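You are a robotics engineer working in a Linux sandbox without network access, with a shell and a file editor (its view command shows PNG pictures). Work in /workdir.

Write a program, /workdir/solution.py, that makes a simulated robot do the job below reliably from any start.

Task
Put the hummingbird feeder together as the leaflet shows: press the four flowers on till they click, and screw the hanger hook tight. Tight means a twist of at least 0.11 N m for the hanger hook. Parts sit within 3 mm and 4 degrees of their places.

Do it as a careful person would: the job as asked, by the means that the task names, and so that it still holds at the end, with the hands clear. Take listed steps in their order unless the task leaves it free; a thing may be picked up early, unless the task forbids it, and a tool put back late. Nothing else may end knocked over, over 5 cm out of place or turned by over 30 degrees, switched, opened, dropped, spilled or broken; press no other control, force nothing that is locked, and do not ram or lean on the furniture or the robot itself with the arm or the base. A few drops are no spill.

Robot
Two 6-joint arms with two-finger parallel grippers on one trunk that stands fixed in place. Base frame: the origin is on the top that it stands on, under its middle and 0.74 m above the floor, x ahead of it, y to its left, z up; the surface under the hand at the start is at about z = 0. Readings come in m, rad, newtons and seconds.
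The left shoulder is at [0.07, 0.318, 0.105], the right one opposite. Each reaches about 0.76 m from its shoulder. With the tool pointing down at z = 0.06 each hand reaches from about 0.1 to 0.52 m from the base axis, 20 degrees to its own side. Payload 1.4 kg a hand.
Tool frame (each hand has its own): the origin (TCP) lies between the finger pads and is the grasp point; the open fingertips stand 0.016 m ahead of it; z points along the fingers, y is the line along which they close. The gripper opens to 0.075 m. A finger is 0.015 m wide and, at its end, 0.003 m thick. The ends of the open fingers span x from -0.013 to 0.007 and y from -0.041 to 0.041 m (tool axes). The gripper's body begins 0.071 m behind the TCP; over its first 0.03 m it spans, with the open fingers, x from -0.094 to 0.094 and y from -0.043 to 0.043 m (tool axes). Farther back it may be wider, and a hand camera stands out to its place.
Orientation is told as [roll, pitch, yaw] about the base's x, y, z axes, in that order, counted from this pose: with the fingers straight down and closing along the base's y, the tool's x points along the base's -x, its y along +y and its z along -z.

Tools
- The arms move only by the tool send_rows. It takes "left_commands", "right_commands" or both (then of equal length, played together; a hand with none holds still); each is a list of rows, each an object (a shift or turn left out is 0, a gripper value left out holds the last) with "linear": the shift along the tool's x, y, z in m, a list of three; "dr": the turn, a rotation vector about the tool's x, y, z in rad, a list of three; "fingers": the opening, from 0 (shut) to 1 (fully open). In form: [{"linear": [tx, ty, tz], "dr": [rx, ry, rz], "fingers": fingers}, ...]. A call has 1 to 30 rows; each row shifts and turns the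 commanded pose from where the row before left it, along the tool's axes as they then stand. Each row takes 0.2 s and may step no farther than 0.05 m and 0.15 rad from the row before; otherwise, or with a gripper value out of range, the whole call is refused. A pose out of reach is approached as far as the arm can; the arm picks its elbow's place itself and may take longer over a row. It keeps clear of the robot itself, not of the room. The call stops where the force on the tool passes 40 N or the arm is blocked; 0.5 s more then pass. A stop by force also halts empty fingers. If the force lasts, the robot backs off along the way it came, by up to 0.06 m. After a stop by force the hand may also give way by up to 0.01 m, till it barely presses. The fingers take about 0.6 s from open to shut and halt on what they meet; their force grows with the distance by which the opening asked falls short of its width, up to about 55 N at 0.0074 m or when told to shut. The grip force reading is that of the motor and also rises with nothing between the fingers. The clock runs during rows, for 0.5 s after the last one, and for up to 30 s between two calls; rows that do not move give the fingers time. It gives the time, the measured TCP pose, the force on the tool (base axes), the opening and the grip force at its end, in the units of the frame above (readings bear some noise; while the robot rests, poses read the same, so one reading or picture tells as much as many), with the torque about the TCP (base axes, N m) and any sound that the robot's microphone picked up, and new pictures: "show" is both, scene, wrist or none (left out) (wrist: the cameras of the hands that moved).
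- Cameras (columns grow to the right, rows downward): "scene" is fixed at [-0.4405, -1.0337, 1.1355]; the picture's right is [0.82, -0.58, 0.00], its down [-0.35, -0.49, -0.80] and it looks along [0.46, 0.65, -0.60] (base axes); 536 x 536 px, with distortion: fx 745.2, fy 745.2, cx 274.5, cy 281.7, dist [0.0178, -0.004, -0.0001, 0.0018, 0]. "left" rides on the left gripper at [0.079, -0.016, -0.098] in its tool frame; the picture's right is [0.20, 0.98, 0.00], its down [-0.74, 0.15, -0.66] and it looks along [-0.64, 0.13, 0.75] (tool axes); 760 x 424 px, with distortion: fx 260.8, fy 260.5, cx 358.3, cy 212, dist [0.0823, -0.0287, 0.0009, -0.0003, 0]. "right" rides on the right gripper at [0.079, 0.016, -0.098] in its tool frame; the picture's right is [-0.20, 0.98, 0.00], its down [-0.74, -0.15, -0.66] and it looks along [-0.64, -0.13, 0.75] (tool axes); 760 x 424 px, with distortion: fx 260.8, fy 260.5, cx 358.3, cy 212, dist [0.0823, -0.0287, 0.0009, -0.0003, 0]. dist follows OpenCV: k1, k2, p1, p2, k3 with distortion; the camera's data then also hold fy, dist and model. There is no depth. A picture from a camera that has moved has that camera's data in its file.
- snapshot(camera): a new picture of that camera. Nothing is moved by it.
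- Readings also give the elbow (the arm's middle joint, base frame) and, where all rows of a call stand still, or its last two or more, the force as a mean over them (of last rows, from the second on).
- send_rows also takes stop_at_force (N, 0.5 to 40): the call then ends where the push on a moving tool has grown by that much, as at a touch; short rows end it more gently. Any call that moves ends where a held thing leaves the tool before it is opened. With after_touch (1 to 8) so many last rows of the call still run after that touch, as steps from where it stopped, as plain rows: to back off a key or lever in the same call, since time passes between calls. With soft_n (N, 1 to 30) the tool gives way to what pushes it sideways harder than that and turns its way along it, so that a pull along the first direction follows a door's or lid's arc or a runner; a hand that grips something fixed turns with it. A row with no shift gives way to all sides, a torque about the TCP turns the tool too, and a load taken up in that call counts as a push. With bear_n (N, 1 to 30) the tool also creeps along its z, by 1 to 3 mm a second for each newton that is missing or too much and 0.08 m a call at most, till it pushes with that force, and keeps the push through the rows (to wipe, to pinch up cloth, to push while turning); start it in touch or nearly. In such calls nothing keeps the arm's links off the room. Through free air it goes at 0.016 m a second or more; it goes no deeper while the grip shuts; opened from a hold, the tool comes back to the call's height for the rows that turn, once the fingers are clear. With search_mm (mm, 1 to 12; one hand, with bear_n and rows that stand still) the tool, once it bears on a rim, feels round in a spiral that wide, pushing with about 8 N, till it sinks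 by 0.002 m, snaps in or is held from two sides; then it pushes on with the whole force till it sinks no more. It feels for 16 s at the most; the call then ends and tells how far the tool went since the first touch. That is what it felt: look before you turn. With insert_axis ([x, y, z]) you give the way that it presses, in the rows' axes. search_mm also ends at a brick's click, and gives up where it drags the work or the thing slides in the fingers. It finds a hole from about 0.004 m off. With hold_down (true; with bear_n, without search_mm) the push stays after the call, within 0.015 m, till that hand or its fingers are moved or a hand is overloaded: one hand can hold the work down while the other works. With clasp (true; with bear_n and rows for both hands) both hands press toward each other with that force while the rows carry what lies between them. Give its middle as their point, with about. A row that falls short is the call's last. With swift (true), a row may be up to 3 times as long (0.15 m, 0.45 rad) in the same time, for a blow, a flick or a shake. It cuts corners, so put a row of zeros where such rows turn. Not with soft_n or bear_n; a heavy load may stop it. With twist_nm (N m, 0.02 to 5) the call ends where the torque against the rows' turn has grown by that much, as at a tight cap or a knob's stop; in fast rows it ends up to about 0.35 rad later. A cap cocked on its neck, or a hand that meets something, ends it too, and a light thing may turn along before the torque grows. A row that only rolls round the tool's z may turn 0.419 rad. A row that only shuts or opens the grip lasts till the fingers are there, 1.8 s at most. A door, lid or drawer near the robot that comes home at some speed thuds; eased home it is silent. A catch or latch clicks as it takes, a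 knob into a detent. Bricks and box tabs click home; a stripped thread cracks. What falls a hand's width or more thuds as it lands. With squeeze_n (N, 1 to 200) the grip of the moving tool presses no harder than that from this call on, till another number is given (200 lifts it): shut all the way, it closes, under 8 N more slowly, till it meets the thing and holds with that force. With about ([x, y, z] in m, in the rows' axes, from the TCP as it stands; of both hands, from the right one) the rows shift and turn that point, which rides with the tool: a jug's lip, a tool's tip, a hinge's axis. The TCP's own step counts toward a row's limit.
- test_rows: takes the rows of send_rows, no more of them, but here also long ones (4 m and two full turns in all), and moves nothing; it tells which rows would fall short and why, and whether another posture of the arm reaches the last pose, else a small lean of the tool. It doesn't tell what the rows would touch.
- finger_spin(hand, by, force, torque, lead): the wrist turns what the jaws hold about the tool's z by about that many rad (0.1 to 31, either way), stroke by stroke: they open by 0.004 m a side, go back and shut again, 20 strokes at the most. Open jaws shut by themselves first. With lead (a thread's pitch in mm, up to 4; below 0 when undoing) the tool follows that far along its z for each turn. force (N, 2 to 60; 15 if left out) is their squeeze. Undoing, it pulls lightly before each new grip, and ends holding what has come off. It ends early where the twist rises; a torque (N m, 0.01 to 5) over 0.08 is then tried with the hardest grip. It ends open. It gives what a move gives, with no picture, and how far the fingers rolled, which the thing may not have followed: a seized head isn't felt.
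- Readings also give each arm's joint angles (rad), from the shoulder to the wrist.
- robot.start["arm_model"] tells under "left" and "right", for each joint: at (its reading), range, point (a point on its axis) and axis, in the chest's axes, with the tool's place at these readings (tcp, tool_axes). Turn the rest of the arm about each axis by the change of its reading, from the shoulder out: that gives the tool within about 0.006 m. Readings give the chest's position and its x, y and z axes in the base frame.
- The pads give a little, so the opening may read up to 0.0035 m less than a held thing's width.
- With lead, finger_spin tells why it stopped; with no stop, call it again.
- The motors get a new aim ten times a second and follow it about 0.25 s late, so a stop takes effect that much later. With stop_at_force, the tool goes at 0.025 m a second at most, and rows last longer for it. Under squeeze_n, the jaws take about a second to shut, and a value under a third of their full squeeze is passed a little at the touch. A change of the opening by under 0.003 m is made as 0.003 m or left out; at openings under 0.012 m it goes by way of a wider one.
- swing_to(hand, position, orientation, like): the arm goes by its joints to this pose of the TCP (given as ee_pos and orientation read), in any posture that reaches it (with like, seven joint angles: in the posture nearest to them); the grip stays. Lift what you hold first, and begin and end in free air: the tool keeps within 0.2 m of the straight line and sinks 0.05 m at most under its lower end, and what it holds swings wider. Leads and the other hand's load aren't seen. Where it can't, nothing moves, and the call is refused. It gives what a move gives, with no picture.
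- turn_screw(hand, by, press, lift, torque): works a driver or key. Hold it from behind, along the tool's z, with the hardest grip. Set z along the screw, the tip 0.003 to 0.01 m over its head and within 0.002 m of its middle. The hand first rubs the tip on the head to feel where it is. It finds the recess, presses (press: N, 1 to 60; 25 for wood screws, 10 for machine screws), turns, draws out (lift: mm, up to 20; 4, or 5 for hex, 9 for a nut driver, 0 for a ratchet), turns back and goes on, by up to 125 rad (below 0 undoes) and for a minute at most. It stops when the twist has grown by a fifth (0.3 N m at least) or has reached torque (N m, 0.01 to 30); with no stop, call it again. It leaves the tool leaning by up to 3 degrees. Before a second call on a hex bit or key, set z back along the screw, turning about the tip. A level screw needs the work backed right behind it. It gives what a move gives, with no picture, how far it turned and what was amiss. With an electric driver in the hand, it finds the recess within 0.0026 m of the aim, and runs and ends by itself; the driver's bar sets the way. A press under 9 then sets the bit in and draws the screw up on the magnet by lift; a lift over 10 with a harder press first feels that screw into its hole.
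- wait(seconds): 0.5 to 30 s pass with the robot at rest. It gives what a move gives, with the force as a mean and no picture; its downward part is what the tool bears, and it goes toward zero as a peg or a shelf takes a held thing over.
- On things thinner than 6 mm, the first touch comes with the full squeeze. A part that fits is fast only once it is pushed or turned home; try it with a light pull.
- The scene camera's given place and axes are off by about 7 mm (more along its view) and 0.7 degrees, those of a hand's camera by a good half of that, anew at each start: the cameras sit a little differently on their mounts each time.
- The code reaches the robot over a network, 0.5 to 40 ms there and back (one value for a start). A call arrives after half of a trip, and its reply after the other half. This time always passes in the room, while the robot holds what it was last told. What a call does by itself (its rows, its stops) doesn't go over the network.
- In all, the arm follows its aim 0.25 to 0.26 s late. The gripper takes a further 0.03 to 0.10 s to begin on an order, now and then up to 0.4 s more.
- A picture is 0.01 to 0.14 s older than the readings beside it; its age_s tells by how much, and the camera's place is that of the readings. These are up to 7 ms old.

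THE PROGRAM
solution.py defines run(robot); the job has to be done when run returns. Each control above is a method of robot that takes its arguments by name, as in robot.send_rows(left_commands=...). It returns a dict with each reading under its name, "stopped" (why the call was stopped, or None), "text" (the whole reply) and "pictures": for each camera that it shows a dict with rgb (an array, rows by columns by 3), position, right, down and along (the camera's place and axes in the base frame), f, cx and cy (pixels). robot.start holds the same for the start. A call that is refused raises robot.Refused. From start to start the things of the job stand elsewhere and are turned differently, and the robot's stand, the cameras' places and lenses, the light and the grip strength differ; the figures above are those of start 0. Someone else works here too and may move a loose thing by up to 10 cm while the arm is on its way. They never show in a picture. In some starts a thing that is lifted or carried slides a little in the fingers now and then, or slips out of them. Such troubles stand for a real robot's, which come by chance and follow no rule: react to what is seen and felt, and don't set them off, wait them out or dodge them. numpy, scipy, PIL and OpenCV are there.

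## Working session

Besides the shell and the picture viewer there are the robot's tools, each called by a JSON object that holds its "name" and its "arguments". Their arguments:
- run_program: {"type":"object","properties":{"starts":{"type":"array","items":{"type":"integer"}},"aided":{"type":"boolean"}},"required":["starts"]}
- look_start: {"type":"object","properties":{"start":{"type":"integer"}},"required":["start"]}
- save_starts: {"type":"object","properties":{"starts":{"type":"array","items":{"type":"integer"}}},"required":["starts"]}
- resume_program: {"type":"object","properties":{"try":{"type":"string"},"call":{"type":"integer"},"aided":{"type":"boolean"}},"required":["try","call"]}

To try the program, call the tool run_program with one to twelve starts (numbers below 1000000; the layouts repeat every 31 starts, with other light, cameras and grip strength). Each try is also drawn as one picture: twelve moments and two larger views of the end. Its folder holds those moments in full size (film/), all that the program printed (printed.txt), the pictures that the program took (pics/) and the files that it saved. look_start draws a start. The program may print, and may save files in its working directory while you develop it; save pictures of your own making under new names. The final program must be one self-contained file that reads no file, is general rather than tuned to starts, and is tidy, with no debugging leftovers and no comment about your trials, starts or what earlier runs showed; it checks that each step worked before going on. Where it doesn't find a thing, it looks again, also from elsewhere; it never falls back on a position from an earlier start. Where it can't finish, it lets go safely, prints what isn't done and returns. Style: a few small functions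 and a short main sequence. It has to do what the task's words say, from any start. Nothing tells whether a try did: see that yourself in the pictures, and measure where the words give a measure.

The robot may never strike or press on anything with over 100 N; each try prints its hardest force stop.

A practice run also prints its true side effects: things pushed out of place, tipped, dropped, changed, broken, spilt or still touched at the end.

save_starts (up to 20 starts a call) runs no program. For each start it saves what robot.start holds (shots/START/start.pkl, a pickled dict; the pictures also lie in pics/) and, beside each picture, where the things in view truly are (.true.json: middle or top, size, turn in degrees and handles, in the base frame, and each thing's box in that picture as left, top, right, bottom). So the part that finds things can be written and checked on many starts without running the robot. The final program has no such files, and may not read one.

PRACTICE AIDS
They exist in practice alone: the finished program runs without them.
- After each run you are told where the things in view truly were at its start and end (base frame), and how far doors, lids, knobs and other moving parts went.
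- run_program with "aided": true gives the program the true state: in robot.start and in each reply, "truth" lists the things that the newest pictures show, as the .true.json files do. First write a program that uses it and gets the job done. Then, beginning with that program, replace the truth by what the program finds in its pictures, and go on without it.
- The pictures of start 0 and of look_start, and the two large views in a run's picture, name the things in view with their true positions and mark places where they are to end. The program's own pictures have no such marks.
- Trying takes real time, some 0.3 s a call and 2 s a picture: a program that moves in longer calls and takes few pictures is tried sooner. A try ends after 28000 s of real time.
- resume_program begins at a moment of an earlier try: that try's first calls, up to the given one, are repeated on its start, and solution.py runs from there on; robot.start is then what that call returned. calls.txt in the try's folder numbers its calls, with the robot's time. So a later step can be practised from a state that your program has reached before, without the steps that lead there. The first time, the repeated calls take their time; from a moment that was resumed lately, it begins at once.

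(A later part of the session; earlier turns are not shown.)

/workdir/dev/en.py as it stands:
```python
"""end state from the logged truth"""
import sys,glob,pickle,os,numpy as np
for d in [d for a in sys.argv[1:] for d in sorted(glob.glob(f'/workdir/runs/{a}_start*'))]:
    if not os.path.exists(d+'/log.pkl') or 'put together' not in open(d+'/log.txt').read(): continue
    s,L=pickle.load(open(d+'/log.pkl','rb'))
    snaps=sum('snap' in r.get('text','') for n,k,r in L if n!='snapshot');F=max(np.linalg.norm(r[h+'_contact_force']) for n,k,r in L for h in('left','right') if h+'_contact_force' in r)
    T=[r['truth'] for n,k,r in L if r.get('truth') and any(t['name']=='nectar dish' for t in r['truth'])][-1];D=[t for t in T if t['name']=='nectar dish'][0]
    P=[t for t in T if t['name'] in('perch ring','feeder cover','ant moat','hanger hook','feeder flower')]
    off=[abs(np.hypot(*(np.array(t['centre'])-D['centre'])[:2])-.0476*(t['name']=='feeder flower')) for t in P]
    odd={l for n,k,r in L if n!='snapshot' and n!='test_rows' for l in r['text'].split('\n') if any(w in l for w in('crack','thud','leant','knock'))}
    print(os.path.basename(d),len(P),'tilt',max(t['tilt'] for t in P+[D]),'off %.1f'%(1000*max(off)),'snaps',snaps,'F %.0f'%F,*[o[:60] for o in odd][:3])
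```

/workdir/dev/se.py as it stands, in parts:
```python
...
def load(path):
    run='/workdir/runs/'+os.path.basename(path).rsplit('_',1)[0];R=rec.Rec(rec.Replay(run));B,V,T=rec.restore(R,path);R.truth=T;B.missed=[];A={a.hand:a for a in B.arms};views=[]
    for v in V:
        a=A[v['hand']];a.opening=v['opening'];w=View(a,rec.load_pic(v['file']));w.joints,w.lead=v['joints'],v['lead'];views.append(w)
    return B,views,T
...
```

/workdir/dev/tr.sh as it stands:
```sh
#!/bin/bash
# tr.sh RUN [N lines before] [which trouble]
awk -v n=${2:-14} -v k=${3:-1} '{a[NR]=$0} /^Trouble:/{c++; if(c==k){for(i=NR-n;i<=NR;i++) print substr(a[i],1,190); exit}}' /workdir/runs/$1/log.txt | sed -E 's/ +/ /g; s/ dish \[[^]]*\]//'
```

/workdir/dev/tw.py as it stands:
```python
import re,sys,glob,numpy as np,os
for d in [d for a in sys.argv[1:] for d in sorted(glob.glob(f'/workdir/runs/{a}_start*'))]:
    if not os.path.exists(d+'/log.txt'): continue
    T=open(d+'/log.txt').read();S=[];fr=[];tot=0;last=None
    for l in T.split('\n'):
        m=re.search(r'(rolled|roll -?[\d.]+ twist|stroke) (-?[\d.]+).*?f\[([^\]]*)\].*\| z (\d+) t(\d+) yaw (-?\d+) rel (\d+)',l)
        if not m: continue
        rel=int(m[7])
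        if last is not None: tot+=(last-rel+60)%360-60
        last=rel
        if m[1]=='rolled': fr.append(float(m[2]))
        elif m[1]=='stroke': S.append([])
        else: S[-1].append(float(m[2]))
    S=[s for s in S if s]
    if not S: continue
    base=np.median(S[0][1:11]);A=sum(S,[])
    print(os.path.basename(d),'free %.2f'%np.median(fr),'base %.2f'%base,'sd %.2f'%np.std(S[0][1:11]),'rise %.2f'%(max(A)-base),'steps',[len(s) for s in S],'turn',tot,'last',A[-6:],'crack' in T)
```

{"name": "run_program", "arguments": {"starts": [1004,1035,1066,1015,1046,1077,1009,1010,1020,994,998,1000], "aided": true}}

```text
start 1004: the program ran to its end; ended at 1023 s after 663 calls; force stops 0; side effects: none; picture: runs/046_start1004/film.png
truly, at the start (base frame, m): nectar dish middle [0.299, 0.154, 0.048], turned -147.0 degrees; perch ring middle [0.37, 0.377, 0.006], turned -136.0 degrees; feeder cover middle [0.14, -0.117, 0.015], turned -110.0 degrees; ant moat middle [0.594, 0.426, 0.013], turned 94.0 degrees; feeder flower middle [0.166, 0.247, 0.008], turned 76.0 degrees; feeder flower middle [0.265, -0.002, 0.008], turned 88.0 degrees; feeder flower middle [0.207, 0.055, 0.008], turned 28.0 degrees; feeder flower middle [0.011, 0.101, 0.008], turned 30.0 degrees; hanger hook middle [0.723, 0.411, 0.012], turned -30.0 degrees; hook block middle [0.659, 0.368, 0.01], turned -129.0 degrees; feeder leaflet middle [0.621, 0.044, 0.133], turned -139.0 degrees; blue pot middle [0.691, 0.599, 0.037], turned -135.0 degrees; purple pot middle [0.752, 0.537, 0.037], turned -135.0 degrees
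truly, at the end (base frame, m): nectar dish middle [0.284, 0.182, 0.048], turned -176.0 degrees; perch ring middle [0.284, 0.183, 0.024], turned 147.0 degrees; feeder cover middle [0.285, 0.183, 0.05], turned -59.0 degrees; ant moat middle [0.285, 0.183, 0.077], turned 51.0 degrees; feeder flower middle [0.297, 0.23, 0.054], turned 105.0 degrees; feeder flower middle [0.273, 0.137, 0.054], turned 30.0 degrees; feeder flower middle [0.332, 0.171, 0.054], turned -42.0 degrees; feeder flower middle [0.238, 0.195, 0.054], turned 94.0 degrees; hanger hook middle [0.284, 0.182, 0.149], turned -87.0 degrees; side window handle middle [0.414, -0.405, 0.537], turned to 0.0 degrees (shut 0.0, open 90.0)
truly, parts that move: side window handle turns from 0 (shut) to 90 (open) degrees: 0 at the start, 0 to 0 on the way, 0 at the end; side window casement turns from 0 (shut) to 80 (open) degrees: 0 at the start, 0 to 0 on the way, 0 at the end
p0@116 p1@152 p2@191 p3@231 p4@271 p5@310 p6@370 p7@407 p8@535 | The feeder is put together.

start 1035: the program ran to its end; ended at 973 s after 654 calls; force stops 0; side effects: none; picture: runs/046_start1035/film.png
truly, at the start (base frame, m): nectar dish middle [0.299, 0.154, 0.048], turned -147.0 degrees; perch ring middle [0.37, 0.377, 0.006], turned -136.0 degrees; feeder cover middle [0.14, -0.117, 0.015], turned -110.0 degrees; ant moat middle [0.594, 0.426, 0.013], turned 94.0 degrees; feeder flower middle [0.166, 0.247, 0.008], turned 76.0 degrees; feeder flower middle [0.265, -0.002, 0.008], turned 88.0 degrees; feeder flower middle [0.207, 0.055, 0.008], turned 28.0 degrees; feeder flower middle [0.011, 0.101, 0.008], turned 30.0 degrees; hanger hook middle [0.723, 0.411, 0.012], turned -30.0 degrees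; hook block middle [0.659, 0.368, 0.01], turned -129.0 degrees; feeder leaflet middle [0.621, 0.044, 0.133], turned -139.0 degrees; blue pot middle [0.691, 0.599, 0.037], turned -135.0 degrees; purple pot middle [0.752, 0.537, 0.037], turned -135.0 degrees
truly, at the end (base frame, m): nectar dish middle [0.289, 0.201, 0.048], turned 151.0 degrees; perch ring middle [0.289, 0.201, 0.024], turned 116.0 degrees; feeder cover middle [0.289, 0.202, 0.05], turned -107.0 degrees; ant moat middle [0.289, 0.201, 0.077], turned -17.0 degrees; feeder flower middle [0.332, 0.224, 0.054], turned 70.0 degrees; feeder flower middle [0.247, 0.18, 0.054], turned -4.0 degrees; feeder flower middle [0.312, 0.16, 0.054], turned 104.0 degrees; feeder flower middle [0.267, 0.245, 0.054], turned 44.0 degrees; hanger hook middle [0.289, 0.201, 0.149], turned -124.0 degrees
truly, parts that move: side window handle turns from 0 (shut) to 90 (open) degrees: 0 at the start, 0 to 0 on the way, 0 at the end; side window casement turns from 0 (shut) to 80 (open) degrees: 0 at the start, 0 to 0 on the way, 0 at the end
p0@73 p1@110 p2@151 p3@191 p4@231 p5@272 p6@324 p7@397 p8@517 | The feeder is put together.

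start 1066: the program ran to its end; ended at 1051 s after 694 calls; force stops 0; side effects: none; picture: runs/046_start1066/film.png
truly, at the start (base frame, m): nectar dish middle [0.299, 0.154, 0.048], turned -147.0 degrees; perch ring middle [0.37, 0.377, 0.006], turned -136.0 degrees; feeder cover middle [0.14, -0.117, 0.015], turned -110.0 degrees; ant moat middle [0.594, 0.426, 0.013], turned 94.0 degrees; feeder flower middle [0.166, 0.247, 0.008], turned 76.0 degrees; feeder flower middle [0.265, -0.002, 0.008], turned 88.0 degrees; feeder flower middle [0.207, 0.055, 0.008], turned 28.0 degrees; feeder flower middle [0.011, 0.101, 0.008], turned 30.0 degrees; hanger hook middle [0.723, 0.411, 0.012], turned -30.0 degrees; hook block middle [0.659, 0.368, 0.01], turned -129.0 degrees; feeder leaflet middle [0.621, 0.044, 0.133], turned -139.0 degrees; blue pot middle [0.691, 0.599, 0.037], turned -135.0 degrees; purple pot middle [0.752, 0.537, 0.037], turned -135.0 degrees
truly, at the end (base frame, m): nectar dish middle [0.358, 0.115, 0.048], turned -175.0 degrees; perch ring middle [0.359, 0.115, 0.024], turned 150.0 degrees; feeder cover middle [0.358, 0.115, 0.05], turned -91.0 degrees; ant moat middle [0.358, 0.115, 0.077], turned 52.0 degrees; feeder flower middle [0.392, 0.148, 0.054], turned 119.0 degrees; feeder flower middle [0.325, 0.15, 0.054], turned 48.0 degrees; feeder flower middle [0.391, 0.08, 0.054], turned 77.0 degrees; hanger hook middle [0.358, 0.115, 0.149], turned -99.0 degrees; side window handle middle [0.414, -0.405, 0.537], turned to 0.0 degrees (shut 0.0, open 90.0)
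truly, parts that move: side window handle turns from 0 (shut) to 90 (open) degrees: 0 at the start, 0 to 0 on the way, 0 at the end; side window casement turns from 0 (shut) to 80 (open) degrees: 0 at the start, 0 to 0 on the way, 0 at the end
p0@121 p1@166 p2@209 p3@250 p4@292 p5@331 p6@381 p7@448 p8@562 | The feeder is put together.

start 1015: the program ran to its end; ended at 1820 s after 1087 calls; force stops 0; side effects: none; picture: runs/046_start1015/film.png
truly, at the start (base frame, m): nectar dish middle [0.379, 0.207, 0.048], turned -97.0 degrees; perch ring middle [0.379, 0.422, 0.006], turned -1.0 degrees; feeder cover middle [0.396, 0.018, 0.015], turned 101.0 degrees; ant moat middle [0.208, 0.353, 0.013], turned 117.0 degrees; feeder flower middle [0.272, -0.041, 0.008], turned -176.0 degrees; feeder flower middle [0.204, -0.066, 0.008], turned 112.0 degrees; feeder flower middle [0.231, 0.133, 0.008], turned 147.0 degrees; feeder flower middle [0.095, 0.04, 0.008], turned -66.0 degrees; hanger hook middle [0.564, 0.593, 0.009], turned -29.0 degrees; feeder leaflet middle [0.624, 0.298, 0.133], turned -89.0 degrees; hook block middle [0.513, 0.595, 0.01], turned -54.0 degrees
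truly, at the end (base frame, m): nectar dish middle [0.366, 0.203, 0.048], turned -117.0 degrees; perch ring middle [0.366, 0.203, 0.024], turned -82.0 degrees; feeder cover middle [0.366, 0.203, 0.05], turned 135.0 degrees; ant moat middle [0.366, 0.203, 0.077], turned 36.0 degrees; feeder flower middle [0.414, 0.203, 0.054], turned -129.0 degrees; feeder flower middle [0.366, 0.155, 0.054], turned 101.0 degrees; feeder flower middle [0.318, 0.203, 0.054], turned 176.0 degrees; feeder flower middle [0.366, 0.251, 0.054], turned 61.0 degrees; hanger hook middle [0.366, 0.203, 0.149], turned -103.0 degrees; feeder leaflet middle [0.624, 0.298, 0.133], turned -89.0 degrees
truly, parts that move: side window handle turns from 0 (shut) to 90 (open) degrees: 0 at the start, 0 to 0 on the way, 0 at the end
p0@124 <the left arm was stopped: stopped in row 5 (left hand): the h> trouble@143 p0@270 <the left arm was stopped: stopped in row 5 (left hand): the h> trouble@286 p0@408 p1@445 p2@492 p3@537 p4@577 p5@630 p6@671 p7@712 <the left arm cannot reach that far.> trouble@734 p7@860 p8@949 | The feeder is put together.

start 1046: the program ran to its end; ended at 1033 s after 682 calls; force stops 0; side effects: hf block was pushed out of place; picture: runs/046_start1046/film.png
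truly, at the start (base frame, m): nectar dish middle [0.379, 0.207, 0.048], turned -97.0 degrees; perch ring middle [0.379, 0.422, 0.006], turned -1.0 degrees; feeder cover middle [0.396, 0.018, 0.015], turned 101.0 degrees; feeder flower middle [0.272, -0.041, 0.008], turned -176.0 degrees; feeder flower middle [0.204, -0.066, 0.008], turned 112.0 degrees; feeder flower middle [0.231, 0.133, 0.008], turned 147.0 degrees; feeder flower middle [0.095, 0.04, 0.008], turned -66.0 degrees; hanger hook middle [0.564, 0.593, 0.009], turned -29.0 degrees; feeder leaflet middle [0.624, 0.298, 0.133], turned -89.0 degrees; hook block middle [0.513, 0.595, 0.01], turned -54.0 degrees
truly, at the end (base frame, m): nectar dish middle [0.374, 0.19, 0.048], turned -125.0 degrees; perch ring middle [0.373, 0.19, 0.024], turned -90.0 degrees; feeder cover middle [0.374, 0.19, 0.05], turned 95.0 degrees; ant moat middle [0.374, 0.19, 0.077], turned 30.0 degrees; feeder flower middle [0.343, 0.154, 0.054], turned 138.0 degrees; feeder flower middle [0.41, 0.159, 0.054], turned 126.0 degrees; feeder flower middle [0.337, 0.221, 0.054], turned 151.0 degrees; feeder flower middle [0.405, 0.227, 0.054], turned 60.0 degrees; hanger hook middle [0.374, 0.19, 0.149], turned -82.0 degrees; feeder leaflet middle [0.624, 0.298, 0.133], turned -89.0 degrees
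truly, parts that move: side window handle turns from 0 (shut) to 90 (open) degrees: 0 at the start, 0 to 0 on the way, 0 at the end
p0@123 p1@161 p2@204 p3@244 p4@288 p5@361 p6@401 p7@442 p8@549 | The feeder is put together.

start 1077: the program ran to its end; ended at 1306 s after 864 calls; force stops 0; side effects: none; picture: runs/046_start1077/film.png
truly, at the start (base frame, m): nectar dish middle [0.379, 0.207, 0.048], turned -97.0 degrees; perch ring middle [0.379, 0.422, 0.006], turned -1.0 degrees; feeder cover middle [0.396, 0.018, 0.015], turned 101.0 degrees; ant moat middle [0.208, 0.353, 0.013], turned 117.0 degrees; feeder flower middle [0.272, -0.041, 0.008], turned -176.0 degrees; feeder flower middle [0.204, -0.066, 0.008], turned 112.0 degrees; feeder flower middle [0.231, 0.133, 0.008], turned 147.0 degrees; feeder flower middle [0.095, 0.04, 0.008], turned -66.0 degrees; hanger hook middle [0.564, 0.593, 0.009], turned -29.0 degrees; feeder leaflet middle [0.624, 0.298, 0.133], turned -89.0 degrees; hook block middle [0.513, 0.595, 0.01], turned -54.0 degrees
truly, at the end (base frame, m): nectar dish middle [0.38, 0.212, 0.048], turned -114.0 degrees; perch ring middle [0.38, 0.211, 0.024], turned -76.0 degrees; feeder cover middle [0.381, 0.211, 0.05], turned 129.0 degrees; ant moat middle [0.381, 0.212, 0.077], turned 41.0 degrees; feeder flower middle [0.429, 0.206, 0.054], turned -137.0 degrees; feeder flower middle [0.376, 0.164, 0.054], turned 89.0 degrees; feeder flower middle [0.333, 0.216, 0.054], turned 175.0 degrees; feeder flower middle [0.386, 0.259, 0.054], turned 66.0 degrees; hanger hook middle [0.38, 0.212, 0.149], turned -65.0 degrees; feeder leaflet middle [0.624, 0.298, 0.133], turned -89.0 degrees
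truly, parts that move: side window handle turns from 0 (shut) to 90 (open) degrees: 0 at the start, 0 to 0 on the way, 0 at the end
p0@122 p1@160 p2@200 p3@244 p4@292 p5@330 p6@369 p7@410 <the hanger hook does not go on.> trouble@584 p7@666 p8@730 | The feeder is put together.

start 1009: the program ran to its end; ended at 1186 s after 773 calls; force stops 0; side effects: none; picture: runs/046_start1009/film.png
truly, at the start (base frame, m): nectar dish middle [0.38, -0.289, 0.048], turned 32.0 degrees; perch ring middle [0.34, -0.058, 0.006], turned -93.0 degrees; feeder cover middle [0.191, -0.664, 0.015], turned -152.0 degrees; ant moat middle [0.28, 0.172, 0.013], turned -107.0 degrees; feeder flower middle [0.242, -0.238, 0.008], turned 143.0 degrees; feeder flower middle [0.227, -0.488, 0.008], turned -66.0 degrees; feeder flower middle [0.227, -0.388, 0.008], turned 174.0 degrees; hanger hook middle [0.211, -0.12, 0.009], turned -109.0 degrees; yellow plant label middle [0.441, 0.3, 0.03], turned -90.0 degrees; purple pot middle [0.352, 0.312, 0.037], turned -90.0 degrees; pink plant label middle [0.439, 0.34, 0.03], turned -90.0 degrees; purple plant label middle [0.439, 0.38, 0.03], turned -90.0 degrees; label stand middle [0.44, 0.36, 0.011], turned -90.0 degrees; yellow pot middle [0.352, 0.4, 0.037], turned -90.0 degrees; blue plant label middle [0.439, 0.42, 0.03], turned -90.0 degrees; blue pot middle [0.265, 0.312, 0.037], turned -90.0 degrees
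truly, at the end (base frame, m): nectar dish middle [0.364, -0.289, 0.048], turned -1.0 degrees; perch ring middle [0.363, -0.289, 0.024], turned 173.0 degrees; feeder cover middle [0.363, -0.289, 0.05], turned -109.0 degrees; ant moat middle [0.363, -0.289, 0.077], turned 157.0 degrees; feeder flower middle [0.32, -0.311, 0.054], turned 27.0 degrees; feeder flower middle [0.384, -0.332, 0.054], turned 118.0 degrees; feeder flower middle [0.406, -0.268, 0.054], turned 4.0 degrees; feeder flower middle [0.341, -0.246, 0.054], turned -167.0 degrees; hanger hook middle [0.364, -0.289, 0.149], turned 112.0 degrees; blue pot middle [0.265, 0.312, 0.037], turned -90.0 degrees; pink pot middle [0.265, 0.4, 0.037], turned -90.0 degrees; purple pot middle [0.352, 0.312, 0.037], turned -90.0 degrees; yellow pot middle [0.352, 0.4, 0.037], turned -90.0 degrees; pink plant label middle [0.439, 0.34, 0.03], turned -90.0 degrees; purple plant label middle [0.439, 0.38, 0.03], turned -90.0 degrees; yellow plant label middle [0.441, 0.3, 0.03], turned -90.0 degrees
p0@75 p1@116 p2@157 p3@196 p4@237 <the feeder flower is out of reach.> trouble@351 p4@419 p5@490 p6@530 p7@568 p8@640 | The feeder is put together.

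start 1010: the program ran to its end; ended at 1199 s after 800 calls; force stops 0; side effects: none; picture: runs/046_start1010/film.png
truly, at the start (base frame, m): nectar dish middle [0.354, -0.218, 0.048], turned -112.0 degrees; perch ring middle [0.332, 0.046, 0.006], turned -92.0 degrees; feeder cover middle [0.427, -0.427, 0.015], turned 177.0 degrees; ant moat middle [0.101, 0.088, 0.013], turned 142.0 degrees; feeder flower middle [0.093, -0.053, 0.008], turned 40.0 degrees; feeder flower middle [0.468, -0.086, 0.008], turned 172.0 degrees; feeder flower middle [0.237, -0.39, 0.008], turned -45.0 degrees; feeder flower middle [0.307, -0.357, 0.008], turned -128.0 degrees; hanger hook middle [0.364, 0.249, 0.011], turned 140.0 degrees; yellow plant label middle [0.441, 0.4, 0.03], turned -90.0 degrees; purple pot middle [0.352, 0.412, 0.037], turned -90.0 degrees; hook block middle [0.296, 0.236, 0.01], turned -75.0 degrees; pink plant label middle [0.439, 0.44, 0.03], turned -90.0 degrees; blue pot middle [0.265, 0.412, 0.037], turned -90.0 degrees; label stand middle [0.44, 0.46, 0.011], turned -90.0 degrees; purple plant label middle [0.439, 0.48, 0.03], turned -90.0 degrees
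truly, at the end (base frame, m): nectar dish middle [0.338, -0.207, 0.048], turned -149.0 degrees; perch ring middle [0.338, -0.206, 0.024], turned -159.0 degrees; feeder cover middle [0.338, -0.206, 0.05], turned 153.0 degrees; ant moat middle [0.338, -0.206, 0.077], turned 119.0 degrees; feeder flower middle [0.353, -0.252, 0.054], turned -80.0 degrees; feeder flower middle [0.292, -0.221, 0.054], turned -174.0 degrees; feeder flower middle [0.384, -0.192, 0.054], turned -1.0 degrees; feeder flower middle [0.323, -0.161, 0.054], turned -120.0 degrees; hanger hook middle [0.338, -0.207, 0.149], turned 110.0 degrees; blue pot middle [0.265, 0.412, 0.037], turned -90.0 degrees; purple pot middle [0.352, 0.412, 0.037], turned -90.0 degrees; pink pot middle [0.265, 0.5, 0.037], turned -90.0 degrees; hook block middle [0.296, 0.236, 0.01], turned -75.0 degrees; yellow pot middle [0.352, 0.5, 0.037], turned -90.0 degrees; purple plant label middle [0.439, 0.48, 0.03], turned -90.0 degrees; label stand middle [0.44, 0.46, 0.011], turned -90.0 degrees
p0@73 p1@110 p2@150 p3@188 p4@227 p5@272 p6@311 p7@348 <the hanger hook does not go on.> trouble@531 p7@617 p8@663 | The feeder is put together.

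start 1020: the program ran to its end; ended at 955 s after 627 calls; force stops 0; side effects: none; picture: runs/046_start1020/film.png
truly, at the start (base frame, m): nectar dish middle [0.385, -0.332, 0.048], turned 74.0 degrees; perch ring middle [0.326, -0.043, 0.006], turned -98.0 degrees; feeder cover middle [0.119, -0.499, 0.015], turned -24.0 degrees; feeder flower middle [0.335, -0.488, 0.008], turned -132.0 degrees; feeder flower middle [0.134, -0.238, 0.008], turned -83.0 degrees; feeder flower middle [0.164, -0.647, 0.008], turned 98.0 degrees; feeder flower middle [0.262, -0.364, 0.008], turned 89.0 degrees; hanger hook middle [0.218, 0.086, 0.009], turned 56.0 degrees; yellow plant label middle [0.441, 0.3, 0.03], turned -90.0 degrees; purple pot middle [0.352, 0.312, 0.037], turned -90.0 degrees; pink plant label middle [0.439, 0.34, 0.03], turned -90.0 degrees; purple plant label middle [0.439, 0.38, 0.03], turned -90.0 degrees; label stand middle [0.44, 0.36, 0.011], turned -90.0 degrees; yellow pot middle [0.352, 0.4, 0.037], turned -90.0 degrees; blue plant label middle [0.439, 0.42, 0.03], turned -90.0 degrees; pink pot middle [0.265, 0.4, 0.037], turned -90.0 degrees
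truly, at the end (base frame, m): nectar dish middle [0.364, -0.318, 0.048], turned -17.0 degrees; perch ring middle [0.364, -0.319, 0.024], turned 131.0 degrees; feeder cover middle [0.364, -0.317, 0.049], turned -46.0 degrees; ant moat middle [0.364, -0.318, 0.077], turned -57.0 degrees; feeder flower middle [0.363, -0.365, 0.054], turned -173.0 degrees; feeder flower middle [0.412, -0.318, 0.054], turned -71.0 degrees; feeder flower middle [0.316, -0.317, 0.054], turned 29.0 degrees; feeder flower middle [0.365, -0.27, 0.054], turned -32.0 degrees; hanger hook middle [0.364, -0.318, 0.149], turned -139.0 degrees; hook block middle [0.395, 0.115, 0.01], turned -90.0 degrees; feeder leaflet middle [0.6, -0.167, 0.133], turned -86.0 degrees
p0@68 p1@105 p2@145 p3@183 p4@222 p5@265 p6@305 p7@375 p8@463 | The feeder is put together.

start 994: the program ran to its end; ended at 1682 s after 1100 calls; force stops 0; side effects: none; picture: runs/046_start994/film.png
truly, at the start (base frame, m): nectar dish middle [0.168, 0.067, 0.048], turned -114.0 degrees; perch ring middle [0.303, 0.4, 0.006], turned -87.0 degrees; feeder cover middle [0.475, -0.063, 0.015], turned 7.0 degrees; ant moat middle [0.367, 0.64, 0.013], turned 11.0 degrees; feeder flower middle [0.398, -0.181, 0.008], turned -32.0 degrees; feeder flower middle [0.145, 0.227, 0.008], turned 84.0 degrees; feeder flower middle [0.3, -0.037, 0.008], turned 26.0 degrees; feeder flower middle [0.192, -0.124, 0.008], turned -75.0 degrees; hanger hook middle [0.282, 0.329, 0.014], turned -167.0 degrees; feeder leaflet middle [0.581, 0.257, 0.133], turned -93.0 degrees; hook block middle [0.395, 0.565, 0.01], turned -90.0 degrees
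truly, at the end (base frame, m): nectar dish middle [0.217, 0.097, 0.048], turned -131.0 degrees; perch ring middle [0.217, 0.097, 0.024], turned 173.0 degrees; feeder cover middle [0.217, 0.097, 0.05], turned 43.0 degrees; ant moat middle [0.217, 0.097, 0.077], turned -118.0 degrees; feeder flower middle [0.169, 0.099, 0.054], turned 149.0 degrees; feeder flower middle [0.218, 0.145, 0.054], turned 141.0 degrees; feeder flower middle [0.265, 0.096, 0.054], turned 58.0 degrees; feeder flower middle [0.215, 0.049, 0.054], turned -93.0 degrees; hanger hook middle [0.217, 0.097, 0.149], turned -95.0 degrees; hook block middle [0.395, 0.565, 0.01], turned -90.0 degrees; feeder leaflet middle [0.581, 0.257, 0.133], turned -93.0 degrees
p0@76 <the left arm was stopped: stopped in row 4 (left hand): the h> trouble@93 p0@168 p1@272 p2@317 p3@356 p4@395 <the feeder flower does not go on.> trouble@578 p4@672 p5@722 p6@764 p7@808 <the left arm was stopped: stopped in row 5 (left hand): the h> trouble@824 p7@901 p8@974 | The feeder is put together.

start 998: the program ran to its end; ended at 1002 s after 657 calls; force stops 0; side effects: none; picture: runs/046_start998/film.png
truly, at the start (base frame, m): nectar dish middle [0.359, 0.12, 0.048], turned 87.0 degrees; perch ring middle [0.328, 0.388, 0.006], turned -7.0 degrees; feeder cover middle [0.403, -0.125, 0.015], turned 90.0 degrees; ant moat middle [0.249, 0.579, 0.013], turned 134.0 degrees; feeder flower middle [0.196, -0.016, 0.008], turned -102.0 degrees; feeder flower middle [0.188, 0.203, 0.008], turned -127.0 degrees; feeder flower middle [0.282, -0.045, 0.008], turned 137.0 degrees; feeder flower middle [0.189, -0.077, 0.008], turned 75.0 degrees; hanger hook middle [0.388, 0.483, 0.016], turned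 -27.0 degrees; feeder leaflet middle [0.572, 0.263, 0.133], turned -88.0 degrees; hook block middle [0.398, 0.557, 0.01], turned -113.0 degrees
truly, at the end (base frame, m): nectar dish middle [0.342, 0.134, 0.048], turned 64.0 degrees; perch ring middle [0.343, 0.134, 0.024], turned -99.0 degrees; feeder cover middle [0.342, 0.135, 0.05], turned 112.0 degrees; ant moat middle [0.342, 0.135, 0.077], turned 3.0 degrees; feeder flower middle [0.298, 0.154, 0.054], turned -58.0 degrees; feeder flower middle [0.361, 0.179, 0.054], turned -45.0 degrees; feeder flower middle [0.323, 0.091, 0.054], turned 93.0 degrees; feeder flower middle [0.386, 0.117, 0.054], turned 127.0 degrees; hanger hook middle [0.342, 0.134, 0.149], turned -77.0 degrees; hook block middle [0.396, 0.555, 0.01], turned -115.0 degrees; feeder leaflet middle [0.572, 0.263, 0.133], turned -88.0 degrees
p0@76 p1@152 p2@222 p3@263 p4@305 p5@347 p6@391 p7@430 p8@527 | The feeder is put together.

start 1000: the program ran to its end; ended at 964 s after 621 calls; force stops 0; side effects: none; picture: runs/046_start1000/film.png
truly, at the start (base frame, m): nectar dish middle [0.375, 0.239, 0.048], turned 2.0 degrees; perch ring middle [0.344, 0.435, 0.006], turned -88.0 degrees; feeder cover middle [0.368, 0.032, 0.015], turned -167.0 degrees; ant moat middle [0.154, 0.361, 0.013], turned 16.0 degrees; feeder flower middle [0.225, 0.14, 0.008], turned 120.0 degrees; feeder flower middle [0.32, -0.088, 0.008], turned 163.0 degrees; feeder flower middle [0.267, -0.108, 0.008], turned -173.0 degrees; feeder flower middle [0.177, 0.251, 0.008], turned 48.0 degrees; hanger hook middle [0.226, 0.595, 0.011], turned -131.0 degrees; feeder leaflet middle [0.588, 0.326, 0.133], turned -93.0 degrees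; hook block middle [0.287, 0.607, 0.01], turned -106.0 degrees
truly, at the end (base frame, m): nectar dish middle [0.351, 0.241, 0.048], turned -10.0 degrees; perch ring middle [0.351, 0.241, 0.024], turned 171.0 degrees; feeder cover middle [0.351, 0.241, 0.05], turned -131.0 degrees; ant moat middle [0.351, 0.241, 0.077], turned 141.0 degrees; feeder flower middle [0.303, 0.238, 0.054], turned -132.0 degrees; feeder flower middle [0.398, 0.244, 0.054], turned 169.0 degrees; feeder flower middle [0.353, 0.193, 0.054], turned 151.0 degrees; feeder flower middle [0.347, 0.289, 0.054], turned 111.0 degrees; hanger hook middle [0.351, 0.241, 0.149], turned -57.0 degrees; hook block middle [0.287, 0.607, 0.01], turned -106.0 degrees; feeder leaflet middle [0.588, 0.326, 0.133], turned -93.0 degrees
p0@75 p1@111 p2@152 p3@191 p4@233 p5@278 p6@318 p7@357 p8@492 | The feeder is put together.
```

```bash
cd /workdir && python dev/tw.py 046; python dev/en.py 046; for r in 1015 994; do echo "--- $r"; grep -h "^Trouble" runs/046_start$r/log.txt | cut -c1-260; done; bash dev/tr.sh 046_start1015 7 1;  bash dev/tr.sh 046_start1015 6 2; bash dev/tr.sh 046_start1015 10 3; echo; bash dev/tr.sh 046_start994 6 1; bash dev/tr.sh 046_start994 8 3
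```

```text
046_start1000 free 0.07 base 0.12 sd 0.03 rise 0.34 steps [31] turn 1435 last [0.29, 0.33, 0.37, 0.28, 0.33, 0.47] False
046_start1004 free 0.03 base 0.01 sd 0.04 rise 0.48 steps [32] turn 1426 last [0.18, 0.26, 0.29, 0.26, 0.4, 0.49] False
046_start1009 free -0.04 base -0.01 sd 0.07 rise 0.43 steps [34] turn 1441 last [0.19, 0.31, 0.32, 0.3, 0.36, 0.42] False
046_start1010 free 0.11 base 0.06 sd 0.04 rise 0.39 steps [38] turn 1447 last [0.23, 0.19, 0.25, 0.3, 0.35, 0.44] False
046_start1015 free 0.22 base 0.17 sd 0.03 rise 0.29 steps [39] turn 1474 last [0.16, 0.16, 0.3, 0.28, 0.45, 0.38] False
046_start1020 free 0.04 base 0.01 sd 0.04 rise 0.38 steps [40, 12] turn 1449 last [0.1, 0.29, 0.18, 0.11, 0.22, 0.38] False
046_start1035 free 0.09 base 0.05 sd 0.03 rise 0.32 steps [40] turn 1431 last [0.17, 0.24, 0.11, 0.35, 0.09, 0.37] False
046_start1046 free 0.16 base 0.22 sd 0.03 rise 0.39 steps [35] turn 1446 last [0.22, 0.1, 0.21, 0.39, 0.47, 0.61] False
046_start1066 free 0.17 base -0.04 sd 0.08 rise 0.58 steps [34] turn 1440 last [0.25, 0.16, 0.17, 0.3, 0.32, 0.54] False
046_start1077 free 0.06 base 0.21 sd 0.04 rise 0.39 steps [31] turn 1454 last [0.12, 0.3, 0.36, 0.28, 0.42, 0.6] False
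046_start994 free 0.05 base 0.17 sd 0.02 rise 0.28 steps [30] turn 1441 last [0.15, 0.16, 0.12, 0.29, 0.39, 0.45] False
046_start998 free 0.11 base 0.08 sd 0.06 rise 0.33 steps [30] turn 1429 last [0.27, 0.25, 0.24, 0.18, 0.37, 0.42] False
046_start1000 8 tilt 0 off 0.6 snaps 4 F 22
046_start1004 8 tilt 0 off 2.1 snaps 4 F 22
046_start1009 8 tilt 0 off 1.6 snaps 4 F 21 the right forearm leant on something, up to 4 N the right forearm leant on something, up to 18 N the right forearm leant on something, up to 22 N
046_start1010 8 tilt 0 off 1.0 snaps 4 F 24
046_start1015 8 tilt 0 off 0.4 snaps 4 F 24
046_start1020 8 tilt 0 off 1.0 snaps 4 F 22
046_start1035 8 tilt 0 off 1.6 snaps 4 F 21
046_start1046 8 tilt 0 off 1.0 snaps 4 F 28
046_start1066 8 tilt 0 off 1.2 snaps 4 F 23
046_start1077 8 tilt 0 off 1.8 snaps 4 F 23
046_start994 8 tilt 0 off 0.4 snaps 4 F 26
046_start998 8 tilt 0 off 1.2 snaps 4 F 22
--- 1015
Trouble: the left arm was stopped: stopped in row 5 (left hand): the held thing left the tool; the commanded pose is now the measured one.
Trouble: the left arm was stopped: stopped in row 5 (left hand): the held thing left the tool; the commanded pose is now the measured one.
Trouble: the left arm cannot reach that far.
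--- 994
Trouble: the left arm was stopped: stopped in row 4 (left hand): the held thing left the tool; the commanded pose is now the measured one.
Trouble: the feeder flower does not go on.
Trouble: the left arm was stopped: stopped in row 5 (left hand): the held thing left the tool; the commanded pose is now the measured one.
 spot perch ring 0.91 0.91 [-1.5 1.3 -0.2]
 [134 264s] down 28 e[ 1.6 -1.3 2.9] 0.8d f[ 1 -2 3] w20.9 
 [135 265s] down 14 e[1.9 0.8 2.7] 0.6d f[0 0 4] w20.9 
 [136 267s] down -0 e[0.7 0.3 2.9] 0.5d f[-1 1 4] w20.9 
 [137 268s] shut e[0.8 0.3 2.7] 0.5d f[0 0 6] w3.8 | true z 0 tilt 0
 held 0.9 [ 1.3 0.1 -0.7 0.4 -1.1 -10.4]
[]
Trouble: the left arm was stopped: stopped in row 5 (left hand): the held thing left the tool; the commanded pose is now the measured one.
 spot perch ring 0.92 0.92 [-0.4 1.5 0.4]
 [280 537s] down 29 e[ 1. -0.7 1.4] 0.1d f[ 0 -2 2] w21.3 
 [281 539s] down 15 e[0.3 1.1 1.6] 0.1d f[ 0 -1 4] w21.3 
 [282 540s] down -0 e[0.5 0.8 1.1] 0.5d f[1 1 4] w21.3 
 [283 541s] shut e[0.4 0.9 0.7] 0.5d f[-2 0 4] w4.2 | true z 0 tilt 0
[]
Trouble: the left arm was stopped: stopped in row 5 (left hand): the held thing left the tool; the commanded pose is now the measured one.
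 take hanger hook left cost 5.21 pitch 35 [-0.43 0.94 0.93 0.81 1.89 0.43] 0.024
 vantage [-0.04 0.06 0.04] [-0.84 -0.84 -0.79]
 spot hanger hook 0.92 0.92 [ 4.1 6.6 -1.1]
 take hanger hook left cost 11.81 pitch 35 [-0.43 1.02 0.78 0.89 1.91 0.48] 0.024
 vantage [-0.08 0.06 0.04] [-0.81 -0.79 -0.74]
 spot hanger hook 0.9 0.9 [ 3.2 5.3 -2.3]
 [731 1187s] down 11 e[ 0.8 3.3 32.4] 3.7d f[-5 -1 1] w23.9 
 [732 1190s] down 35 e[ -4. -0.1 -19.6] 2.7d f[4 3 1] w23.9 
 [733 1192s] down 27 e[3.2 1. 8.6] 1.4d f[-7 -2 -4] w23.9 
 [734 1194s] down 18 e[-1.5 -1.1 15.3] 1.1d f[-6 -3 -3] w23.9 
Trouble: the left arm cannot reach that far.

 [86 155s] down 28 e[ 0.4 -0.7 0.7] 0.4d f[1 1 4] w23.9 
 [87 157s] down 14 e[ 0.3 -0.1 0.6] 0.1d f[ 0 -1 3] w23.9 
 [88 158s] down -0 e[-0.9 0.1 6.1] 0.1d f[ 1 -3 10] w24.1 
 [89 160s] down -3 e[-0.9 -0. 8.9] 0.1d f[-1 -2 12] w24.1 
 [90 161s] shut e[-2. 3.8 6.7] 1.3d f[-2 -2 12] w3.1 | true z -6 tilt 88
[]
Trouble: the left arm was stopped: stopped in row 4 (left hand): the held thing left the tool; the commanded pose is now the measured one.
 take hanger hook left cost 0.65 pitch 35 [ 0.13 0.15 2.11 0.79 0.97 -1.46] 0.024
 vantage [0. 0. 0.] [-0.96 -0.87 -0.81]
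 spot hanger hook 0.67 0.67 [ 1.7 -2.9 -1.5]
 [818 1178s] down 26 e[-0.8 -1.9 -1.1] 0.3d f[0 0 3] w23.7 
 [819 1180s] down 13 e[ 0.2 -1.5 1.1] 0.4d f[1 0 2] w23.7 
 [820 1181s] down -1 e[-0.2 -1.3 -0. ] 0.6d f[ 0 -1 4] w23.7 
 [821 1182s] shut e[-0.4 -1. -1.6] 0.4d f[ 1 -2 5] w2.8 | true z -11 tilt 97
[]
Trouble: the left arm was stopped: stopped in row 5 (left hand): the held thing left the tool; the commanded pose is now the measured one.
```

```bash
cd /workdir && awk '/checkpoint p7/{c++} c>=1{print; n++} n>48{exit}' runs/046_start1046/log.txt | cut -c1-150 | sed -E 's/ +/ /g'; python - <<'E'
import pickle
s,L=pickle.load(open('runs/046_start1046/log.pkl','rb'))
last=None
for i,(n,k,r) in enumerate(L):
    for t in r.get('truth',[]):
        if t['name']=='hook block' and (t['centre'],t['yaw'])!=last: last=(t['centre'],t['yaw']);print(i+1,last,t['size'],t['tilt'])
E
```

```text
== checkpoint p7 call 442 t 627 cpu 121 real 1168
 awkward 0.7
 take hanger hook left cost 5.25 pitch 35 [-0.42 0.96 0.89 0.84 1.9 0.46] 0.024
 vantage [-0.08 0.06 0.04] [-0.82 -0.81 -0.79]
 spot hanger hook 0.98 0.98 [ 4.4 10. -5. ]
 take hanger hook left cost 22.44 pitch 35 [-0.49 1.02 0.78 0.8 1.67 0.09] 0.055
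 vantage [-0.04 0. 0. ] [-0.89 -0.84 -0.76]
 spot hanger hook 0.94 0.94 [-1.5 -2.3 0.4]
 [460 648s] down 26 e[-0.5 1. 8.4] 0.7d f[13 6 2] w55.0 
 [461 650s] down 26 e[2.5 2.4 6.9] 1.0d f[-4 -2 2] w55.0 
 [462 651s] down 18 e[-1. 0.2 4.3] 0.5d f[14 7 2] w55.0 
 [463 652s] down 10 e[-2.6 -0.2 -1.7] 0.4d f[-3 -1 2] w55.0 
 [464 654s] down 2 e[-0.7 1.1 2.5] 0.2d f[1 2 3] w55.0 
 [465 655s] down -6 e[-0.9 1.4 1.5] 0.1d f[0 1 4] w55.0 
 [466 656s] shut e[ 0.3 1.1 -5.4] 0.3d f[-3 0 3] w2.7 | true z -12 tilt 95
 held 0.89 [ -0.3 0.8 -0.1 -160.2 38.7 91.5]
 held 0.77 [ 0.1 -0.5 -0.3 26.6 -0.2 -7.8]
 [480 677s] down 37 e[-3. 4.1 1.7] 1.4d f[-1 0 4] w2.7 | true z 39 tilt 1
 [481 679s] down 24 e[-1.3 0.6 -0.4] 0.9d f[-2 1 3] w2.7 | true z 24 tilt 1
 [482 680s] down 10 e[ 0.6 -0.5 -0.4] 0.8d f[-1 0 3] w2.7 | true z 11 tilt 1
 [483 682s] down -3 e[-0. -2.9 1.9] 0.1d f[0 1 4] w2.7 | true z 0 tilt 1
 take hanger hook left cost 0.69 pitch 20 [-0.39 -0.22 2.14 0.95 1.65 0.16] 0.045
 vantage [0. 0. 0.] [-0.99 -0.9 -0.88]
 spot hanger hook 0.91 0.91 [-0.5 -0.1 -1.8]
 [496 698s] down 27 e[ 0.8 -1.1 1.3] 0.6d f[0 0 4] w44.9 
 [497 700s] down 14 e[ 1. -0.7 0.9] 0.5d f[0 0 4] w44.9 
 [498 702s] down -0 e[0.3 0.3 1.6] 0.3d f[ 1 -2 4] w44.9 
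 [499 703s] shut e[0.4 0.3 0.8] 0.3d f[ 0 -2 4] w3.1 | true z 0 tilt 0
 held 0.99 [ -0.1 -0.2 0.5 -20.6 -0.7 -61.6]
 vantage [-0.08 0.06 0. ] [-0.67 -0.66 -0.64]
 held 0.91 [ -0. -0.1 -0.2 -77.3 -0.5 -214.6]
 spot feeder 0.79 0.79 [-0.4 0.8 -0.1]
 held 0.86 [ 0.2 -0.1 -0.6 -54.5 0.2 -148.3]
 spot feeder 0.83 0.83 [-0.8 -1. 0.9]
 [516 722s] down 3 e[-0.4 0.1 -1.6] 0.4d f[ 8 -3 5] w3.1 | true z 98 tilt 0 off [-4 0] dish [0.381, 0.206] t0
 [517 724s] down -4 e[-1.6 0.7 2.6] 0.3d f[ 6 -2 6] w3.1 | true z 96 tilt 1 off [-5 0] dish [0.381, 0.206] t0
 held 0.81 [ 0.2 -0.1 -0.6 -29.5 -0.1 -81.4]
 spot feeder 0.85 0.85 [-0.2 0.3 -0.4]
 offset [-1.7 0.6 93.4]
 held 0.82 [ 0.3 0.1 -0.2 24.7 -0. 68.7]
 spot feeder 0.77 0.77 [1.3 0.5 1. ]
 [523 731s] turned e[0. 0. 0.] 0.0d f[-5 1 -3] w3.1 | true z 96 tilt 1 off [-6 -4] dish [0.381, 0.206] t0
 held 0.81 [ 0. 0. -0. 2.1 -0.1 5.5]
 [526 733s] pulled 8.7 rise 0.5 share 0.79 e[0.5 0.1 8.7] 0.3d f[-8 1 -7] w3.1 | true z 105 tilt 1 off [-5 -4] dish [0.381, 0.206] t0
 held 0.87 [ -0.1 -0.2 -0.4 -37.9 0.2 -105.1]
 spot feeder 0.82 0.82 [-0.3 -0.1 0.5]
 [533 745s] down 11 e[-0.5 -1. -1.9] 0.4d f[ 7 -2 4] w3.1 | true z 105 tilt 0 off [-2 -2] dish [0.381, 0.206] t0
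 [534 746s] down 3 e[-0. -0.8 -0.8] 0.3d f[ 7 -3 4] w3.1 | true z 99 tilt 0 off [-1 -2] dish [0.381, 0.206] t0
 [535 748s] down -4 e[-1.6 -0.2 3.2] 0.2d f[ 6 -2 6] w3.1 | true z 96 tilt 0 off [-3 -1] dish [0.381, 0.206] t0
1 ([0.513, 0.595, 0.01], -54.0) [0.056, 0.056, 0.02] 0
466 ([0.477, 0.664, 0.01], -49.0) [0.056, 0.056, 0.02] 0
```

```bash
cd /workdir && awk '/checkpoint p4/{c++} c>=1{print; n++} n>75{exit}' runs/046_start1009/log.txt | cut -c1-190 | sed -E 's/ +/ /g' | grep -v "vantage\|held\|down [0-9][0-9] .*[0-9] $"
```

```text
== checkpoint p4 call 237 t 332 cpu 53 real 627
 awkward 0.0
 take feeder flower right cost 7.79 pitch 0 [ 0.25 -0.65 2.66 1.07 1.55 0.46] 0.05
 barred [ 0.25 -0.65 2.66 1.07 1.55 0.46]
 take feeder flower right cost 11.28 pitch -20 [ 0.08 -0.21 2.54 1.08 1.44 0.27] 0.05
 barred [ 0.08 -0.3 2.39 1.33 1.44 0.27]
 take feeder flower right cost 12.57 pitch -10 [ 0.01 -0.47 2.63 1.08 1.46 0.48] 0.05
 barred [ 0.01 -0.47 2.63 1.08 1.46 0.48]
 take feeder flower left cost 12.77 pitch 40 [ 1.32 0.98 0.84 0.9 1.03 -0.9 ] 0.05
 barred [ 1.32 0.98 0.84 0.9 1.03 -0.9 ]
 take feeder flower right cost 12.94 pitch 10 [ 0.47 -0.87 2.7 1.09 1.62 0.41] 0.05
 barred [ 0.47 -0.87 2.7 1.09 1.62 0.41]
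 take feeder flower right cost 14.28 pitch -40 [0. 0.21 2.41 1.16 1.39 0.16] 0.05
 spot feeder flower 0.93 0.93 [-1.8 2. 0.3]
 [257 362s] down -0 e[ 0.7 0.1 12.1] 0.7d f[-3 0 12] w50.0 the right forearm leant on something, up to 18 N
 [258 363s] down 5 e[1. 0.4 7.9] 0.9d f[-2 -1 7] w50.0 the right forearm leant on something, up to 18 N
 [259 365s] down -3 e[ 1.3 0.1 13.4] 0.9d f[-1 1 12] w50.0 the right forearm leant on something, up to 21 N
 [260 366s] shut e[ 2.2 -0.3 9.5] 1.1d f[-1 1 12] w0.0 | true z 0 tilt 0 the right forearm leant on something, up to 21 N
 take feeder flower right cost 14.86 pitch -40 [0.01 0.2 2.42 1.16 1.38 0.17] 0.05
 route 0 0.015
 spot feeder flower 0.91 0.91 [-0.2 -0.4 -0.4]
 [274 386s] down -0 e[ 0.1 0.1 12. ] 0.5d f[-3 -3 11] w49.7 the right forearm leant on something, up to 18 N
 [275 387s] down 5 e[0.4 0.1 7.6] 0.6d f[-4 -2 9] w49.7 the right forearm leant on something, up to 19 N
 [276 388s] down -3 e[ 0.5 0.3 13.7] 0.4d f[-2 -2 12] w49.7 the right forearm leant on something, up to 21 N
 [277 389s] shut e[ 0.7 -0. 10.2] 0.5d f[-2 0 13] w0.0 | true z 0 tilt 0 the right forearm leant on something, up to 21 N
 take feeder flower right cost 15.98 pitch -40 [0.01 0.2 2.42 1.16 1.38 0.17] 0.05
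 route 0 0.016
 spot feeder flower 0.94 0.94 [0.5 0. 0.2]
 [291 408s] down -0 e[-0.8 -0.1 13.2] 0.3d f[-2 0 12] w50.0 the right forearm leant on something, up to 19 N
 [292 409s] down 5 e[-0.2 -0.3 8.4] 0.1d f[-2 1 9] w50.0 the right forearm leant on something, up to 19 N
 [293 411s] down -3 e[-0.5 -0. 14.3] 0.1d f[-2 0 12] w50.0 the right forearm leant on something, up to 22 N
 take feeder flower left cost 23.03 pitch -40 [1.19 1.17 0.66 1.17 0.9 1.77] 0.05
 route 0 0.015
 spot feeder flower 0.92 0.92 [-2.1 -0.6 -0.1]
["left hand out of reach, approached as far as the arm can: row 13 (row 13: the arm would meet the robot's body; short by 0.007 m and 0.0 rad)"]
 take feeder flower right cost 27.80 pitch -40 [0.37 0.25 2.36 1.18 1.49 0.04] 0.05
 barred [0.37 0.25 2.36 1.18 1.49 0.04]
 take feeder flower right cost 27.82 pitch 20 [ 0.75 -1.08 2.73 1.17 1.78 0.67] 0.05
 barred [ 0.75 -1.08 2.73 1.17 1.78 0.67]
 take feeder flower right cost 28.65 pitch -40 [-0.37 0.11 2.52 1.12 1.29 0.28] 0.05
 barred [-0.37 -0.04 2.42 1.37 1.29 0.28]
 take feeder flower left cost 29.06 pitch 40 [ 1.35 0.83 1.12 0.62 1.17 -0.6 ] 0.05
 barred [ 1.35 0.83 1.12 0.62 1.17 -0.6 ]
 take feeder flower right cost 34.87 pitch 0 [ 0.45 -0.62 2.65 1.05 1.55 0.14] 0.05
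 barred [ 0.45 -0.62 2.65 1.05 1.55 0.14]
 take feeder flower right cost 35.62 pitch 20 [ 0.67 -1.13 2.74 1.14 1.68 0.33] 0.05
 barred [ 0.67 -1.13 2.74 1.14 1.68 0.33]
 take feeder flower left cost 35.82 pitch 40 [ 1.39 0.76 1.26 0.45 1.34 -0.34] 0.05
 barred [ 1.39 0.76 1.26 0.45 1.34 -0.34]
 take feeder flower right cost 36.57 pitch -30 [-0.5 -0.18 2.63 1.1 1.29 0.43] 0.05
 barred [-0.5 -0.18 2.63 1.1 1.29 0.43]
 take feeder flower right cost 37.85 pitch -20 [ 1.32 -0.32 2.62 1.1 1.71 -0.53] 0.05
 barred [ 1.32 -0.32 2.62 1.1 1.71 -0.53]
 take feeder flower right cost 38.97 pitch -20 [ 0.39 -0.16 2.51 1.09 1.51 0.07] 0.05
 barred [ 0.39 -0.16 2.51 1.09 1.51 0.07]
 take feeder flower right cost 40.90 pitch 0 [ 0.93 -0.69 2.68 1.1 1.54 -0.7 ] 0.05
 barred [ 0.93 -0.69 2.68 1.1 1.54 -0.7 ]
 take feeder flower right cost 41.65 pitch 20 [ 0.81 -1.01 2.72 1.2 1.85 0.99] 0.05
 barred [ 0.81 -1.01 2.72 1.2 1.85 0.99]
 take feeder flower right cost 41.92 pitch -40 [ 0.72 0.25 2.36 1.18 1.6 -0.1 ] 0.05
 barred [ 0.72 0.25 2.36 1.18 1.6 -0.1 ]
 take feeder flower right cost 42.05 pitch -30 [ 1.22 -0.04 2.52 1.11 1.72 -0.36] 0.05
 barred [ 1.22 -0.04 2.52 1.11 1.72 -0.36]
 take feeder flower right cost 42.34 pitch -10 [ 1.07 -0.47 2.63 1.08 1.63 -0.54] 0.05
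 barred [ 1.07 -0.47 2.63 1.08 1.63 -0.54]
 take feeder flower right cost 42.36 pitch 0 [ 1.17 -0.98 2.74 1.33 1.55 -1.76] 0.05
```

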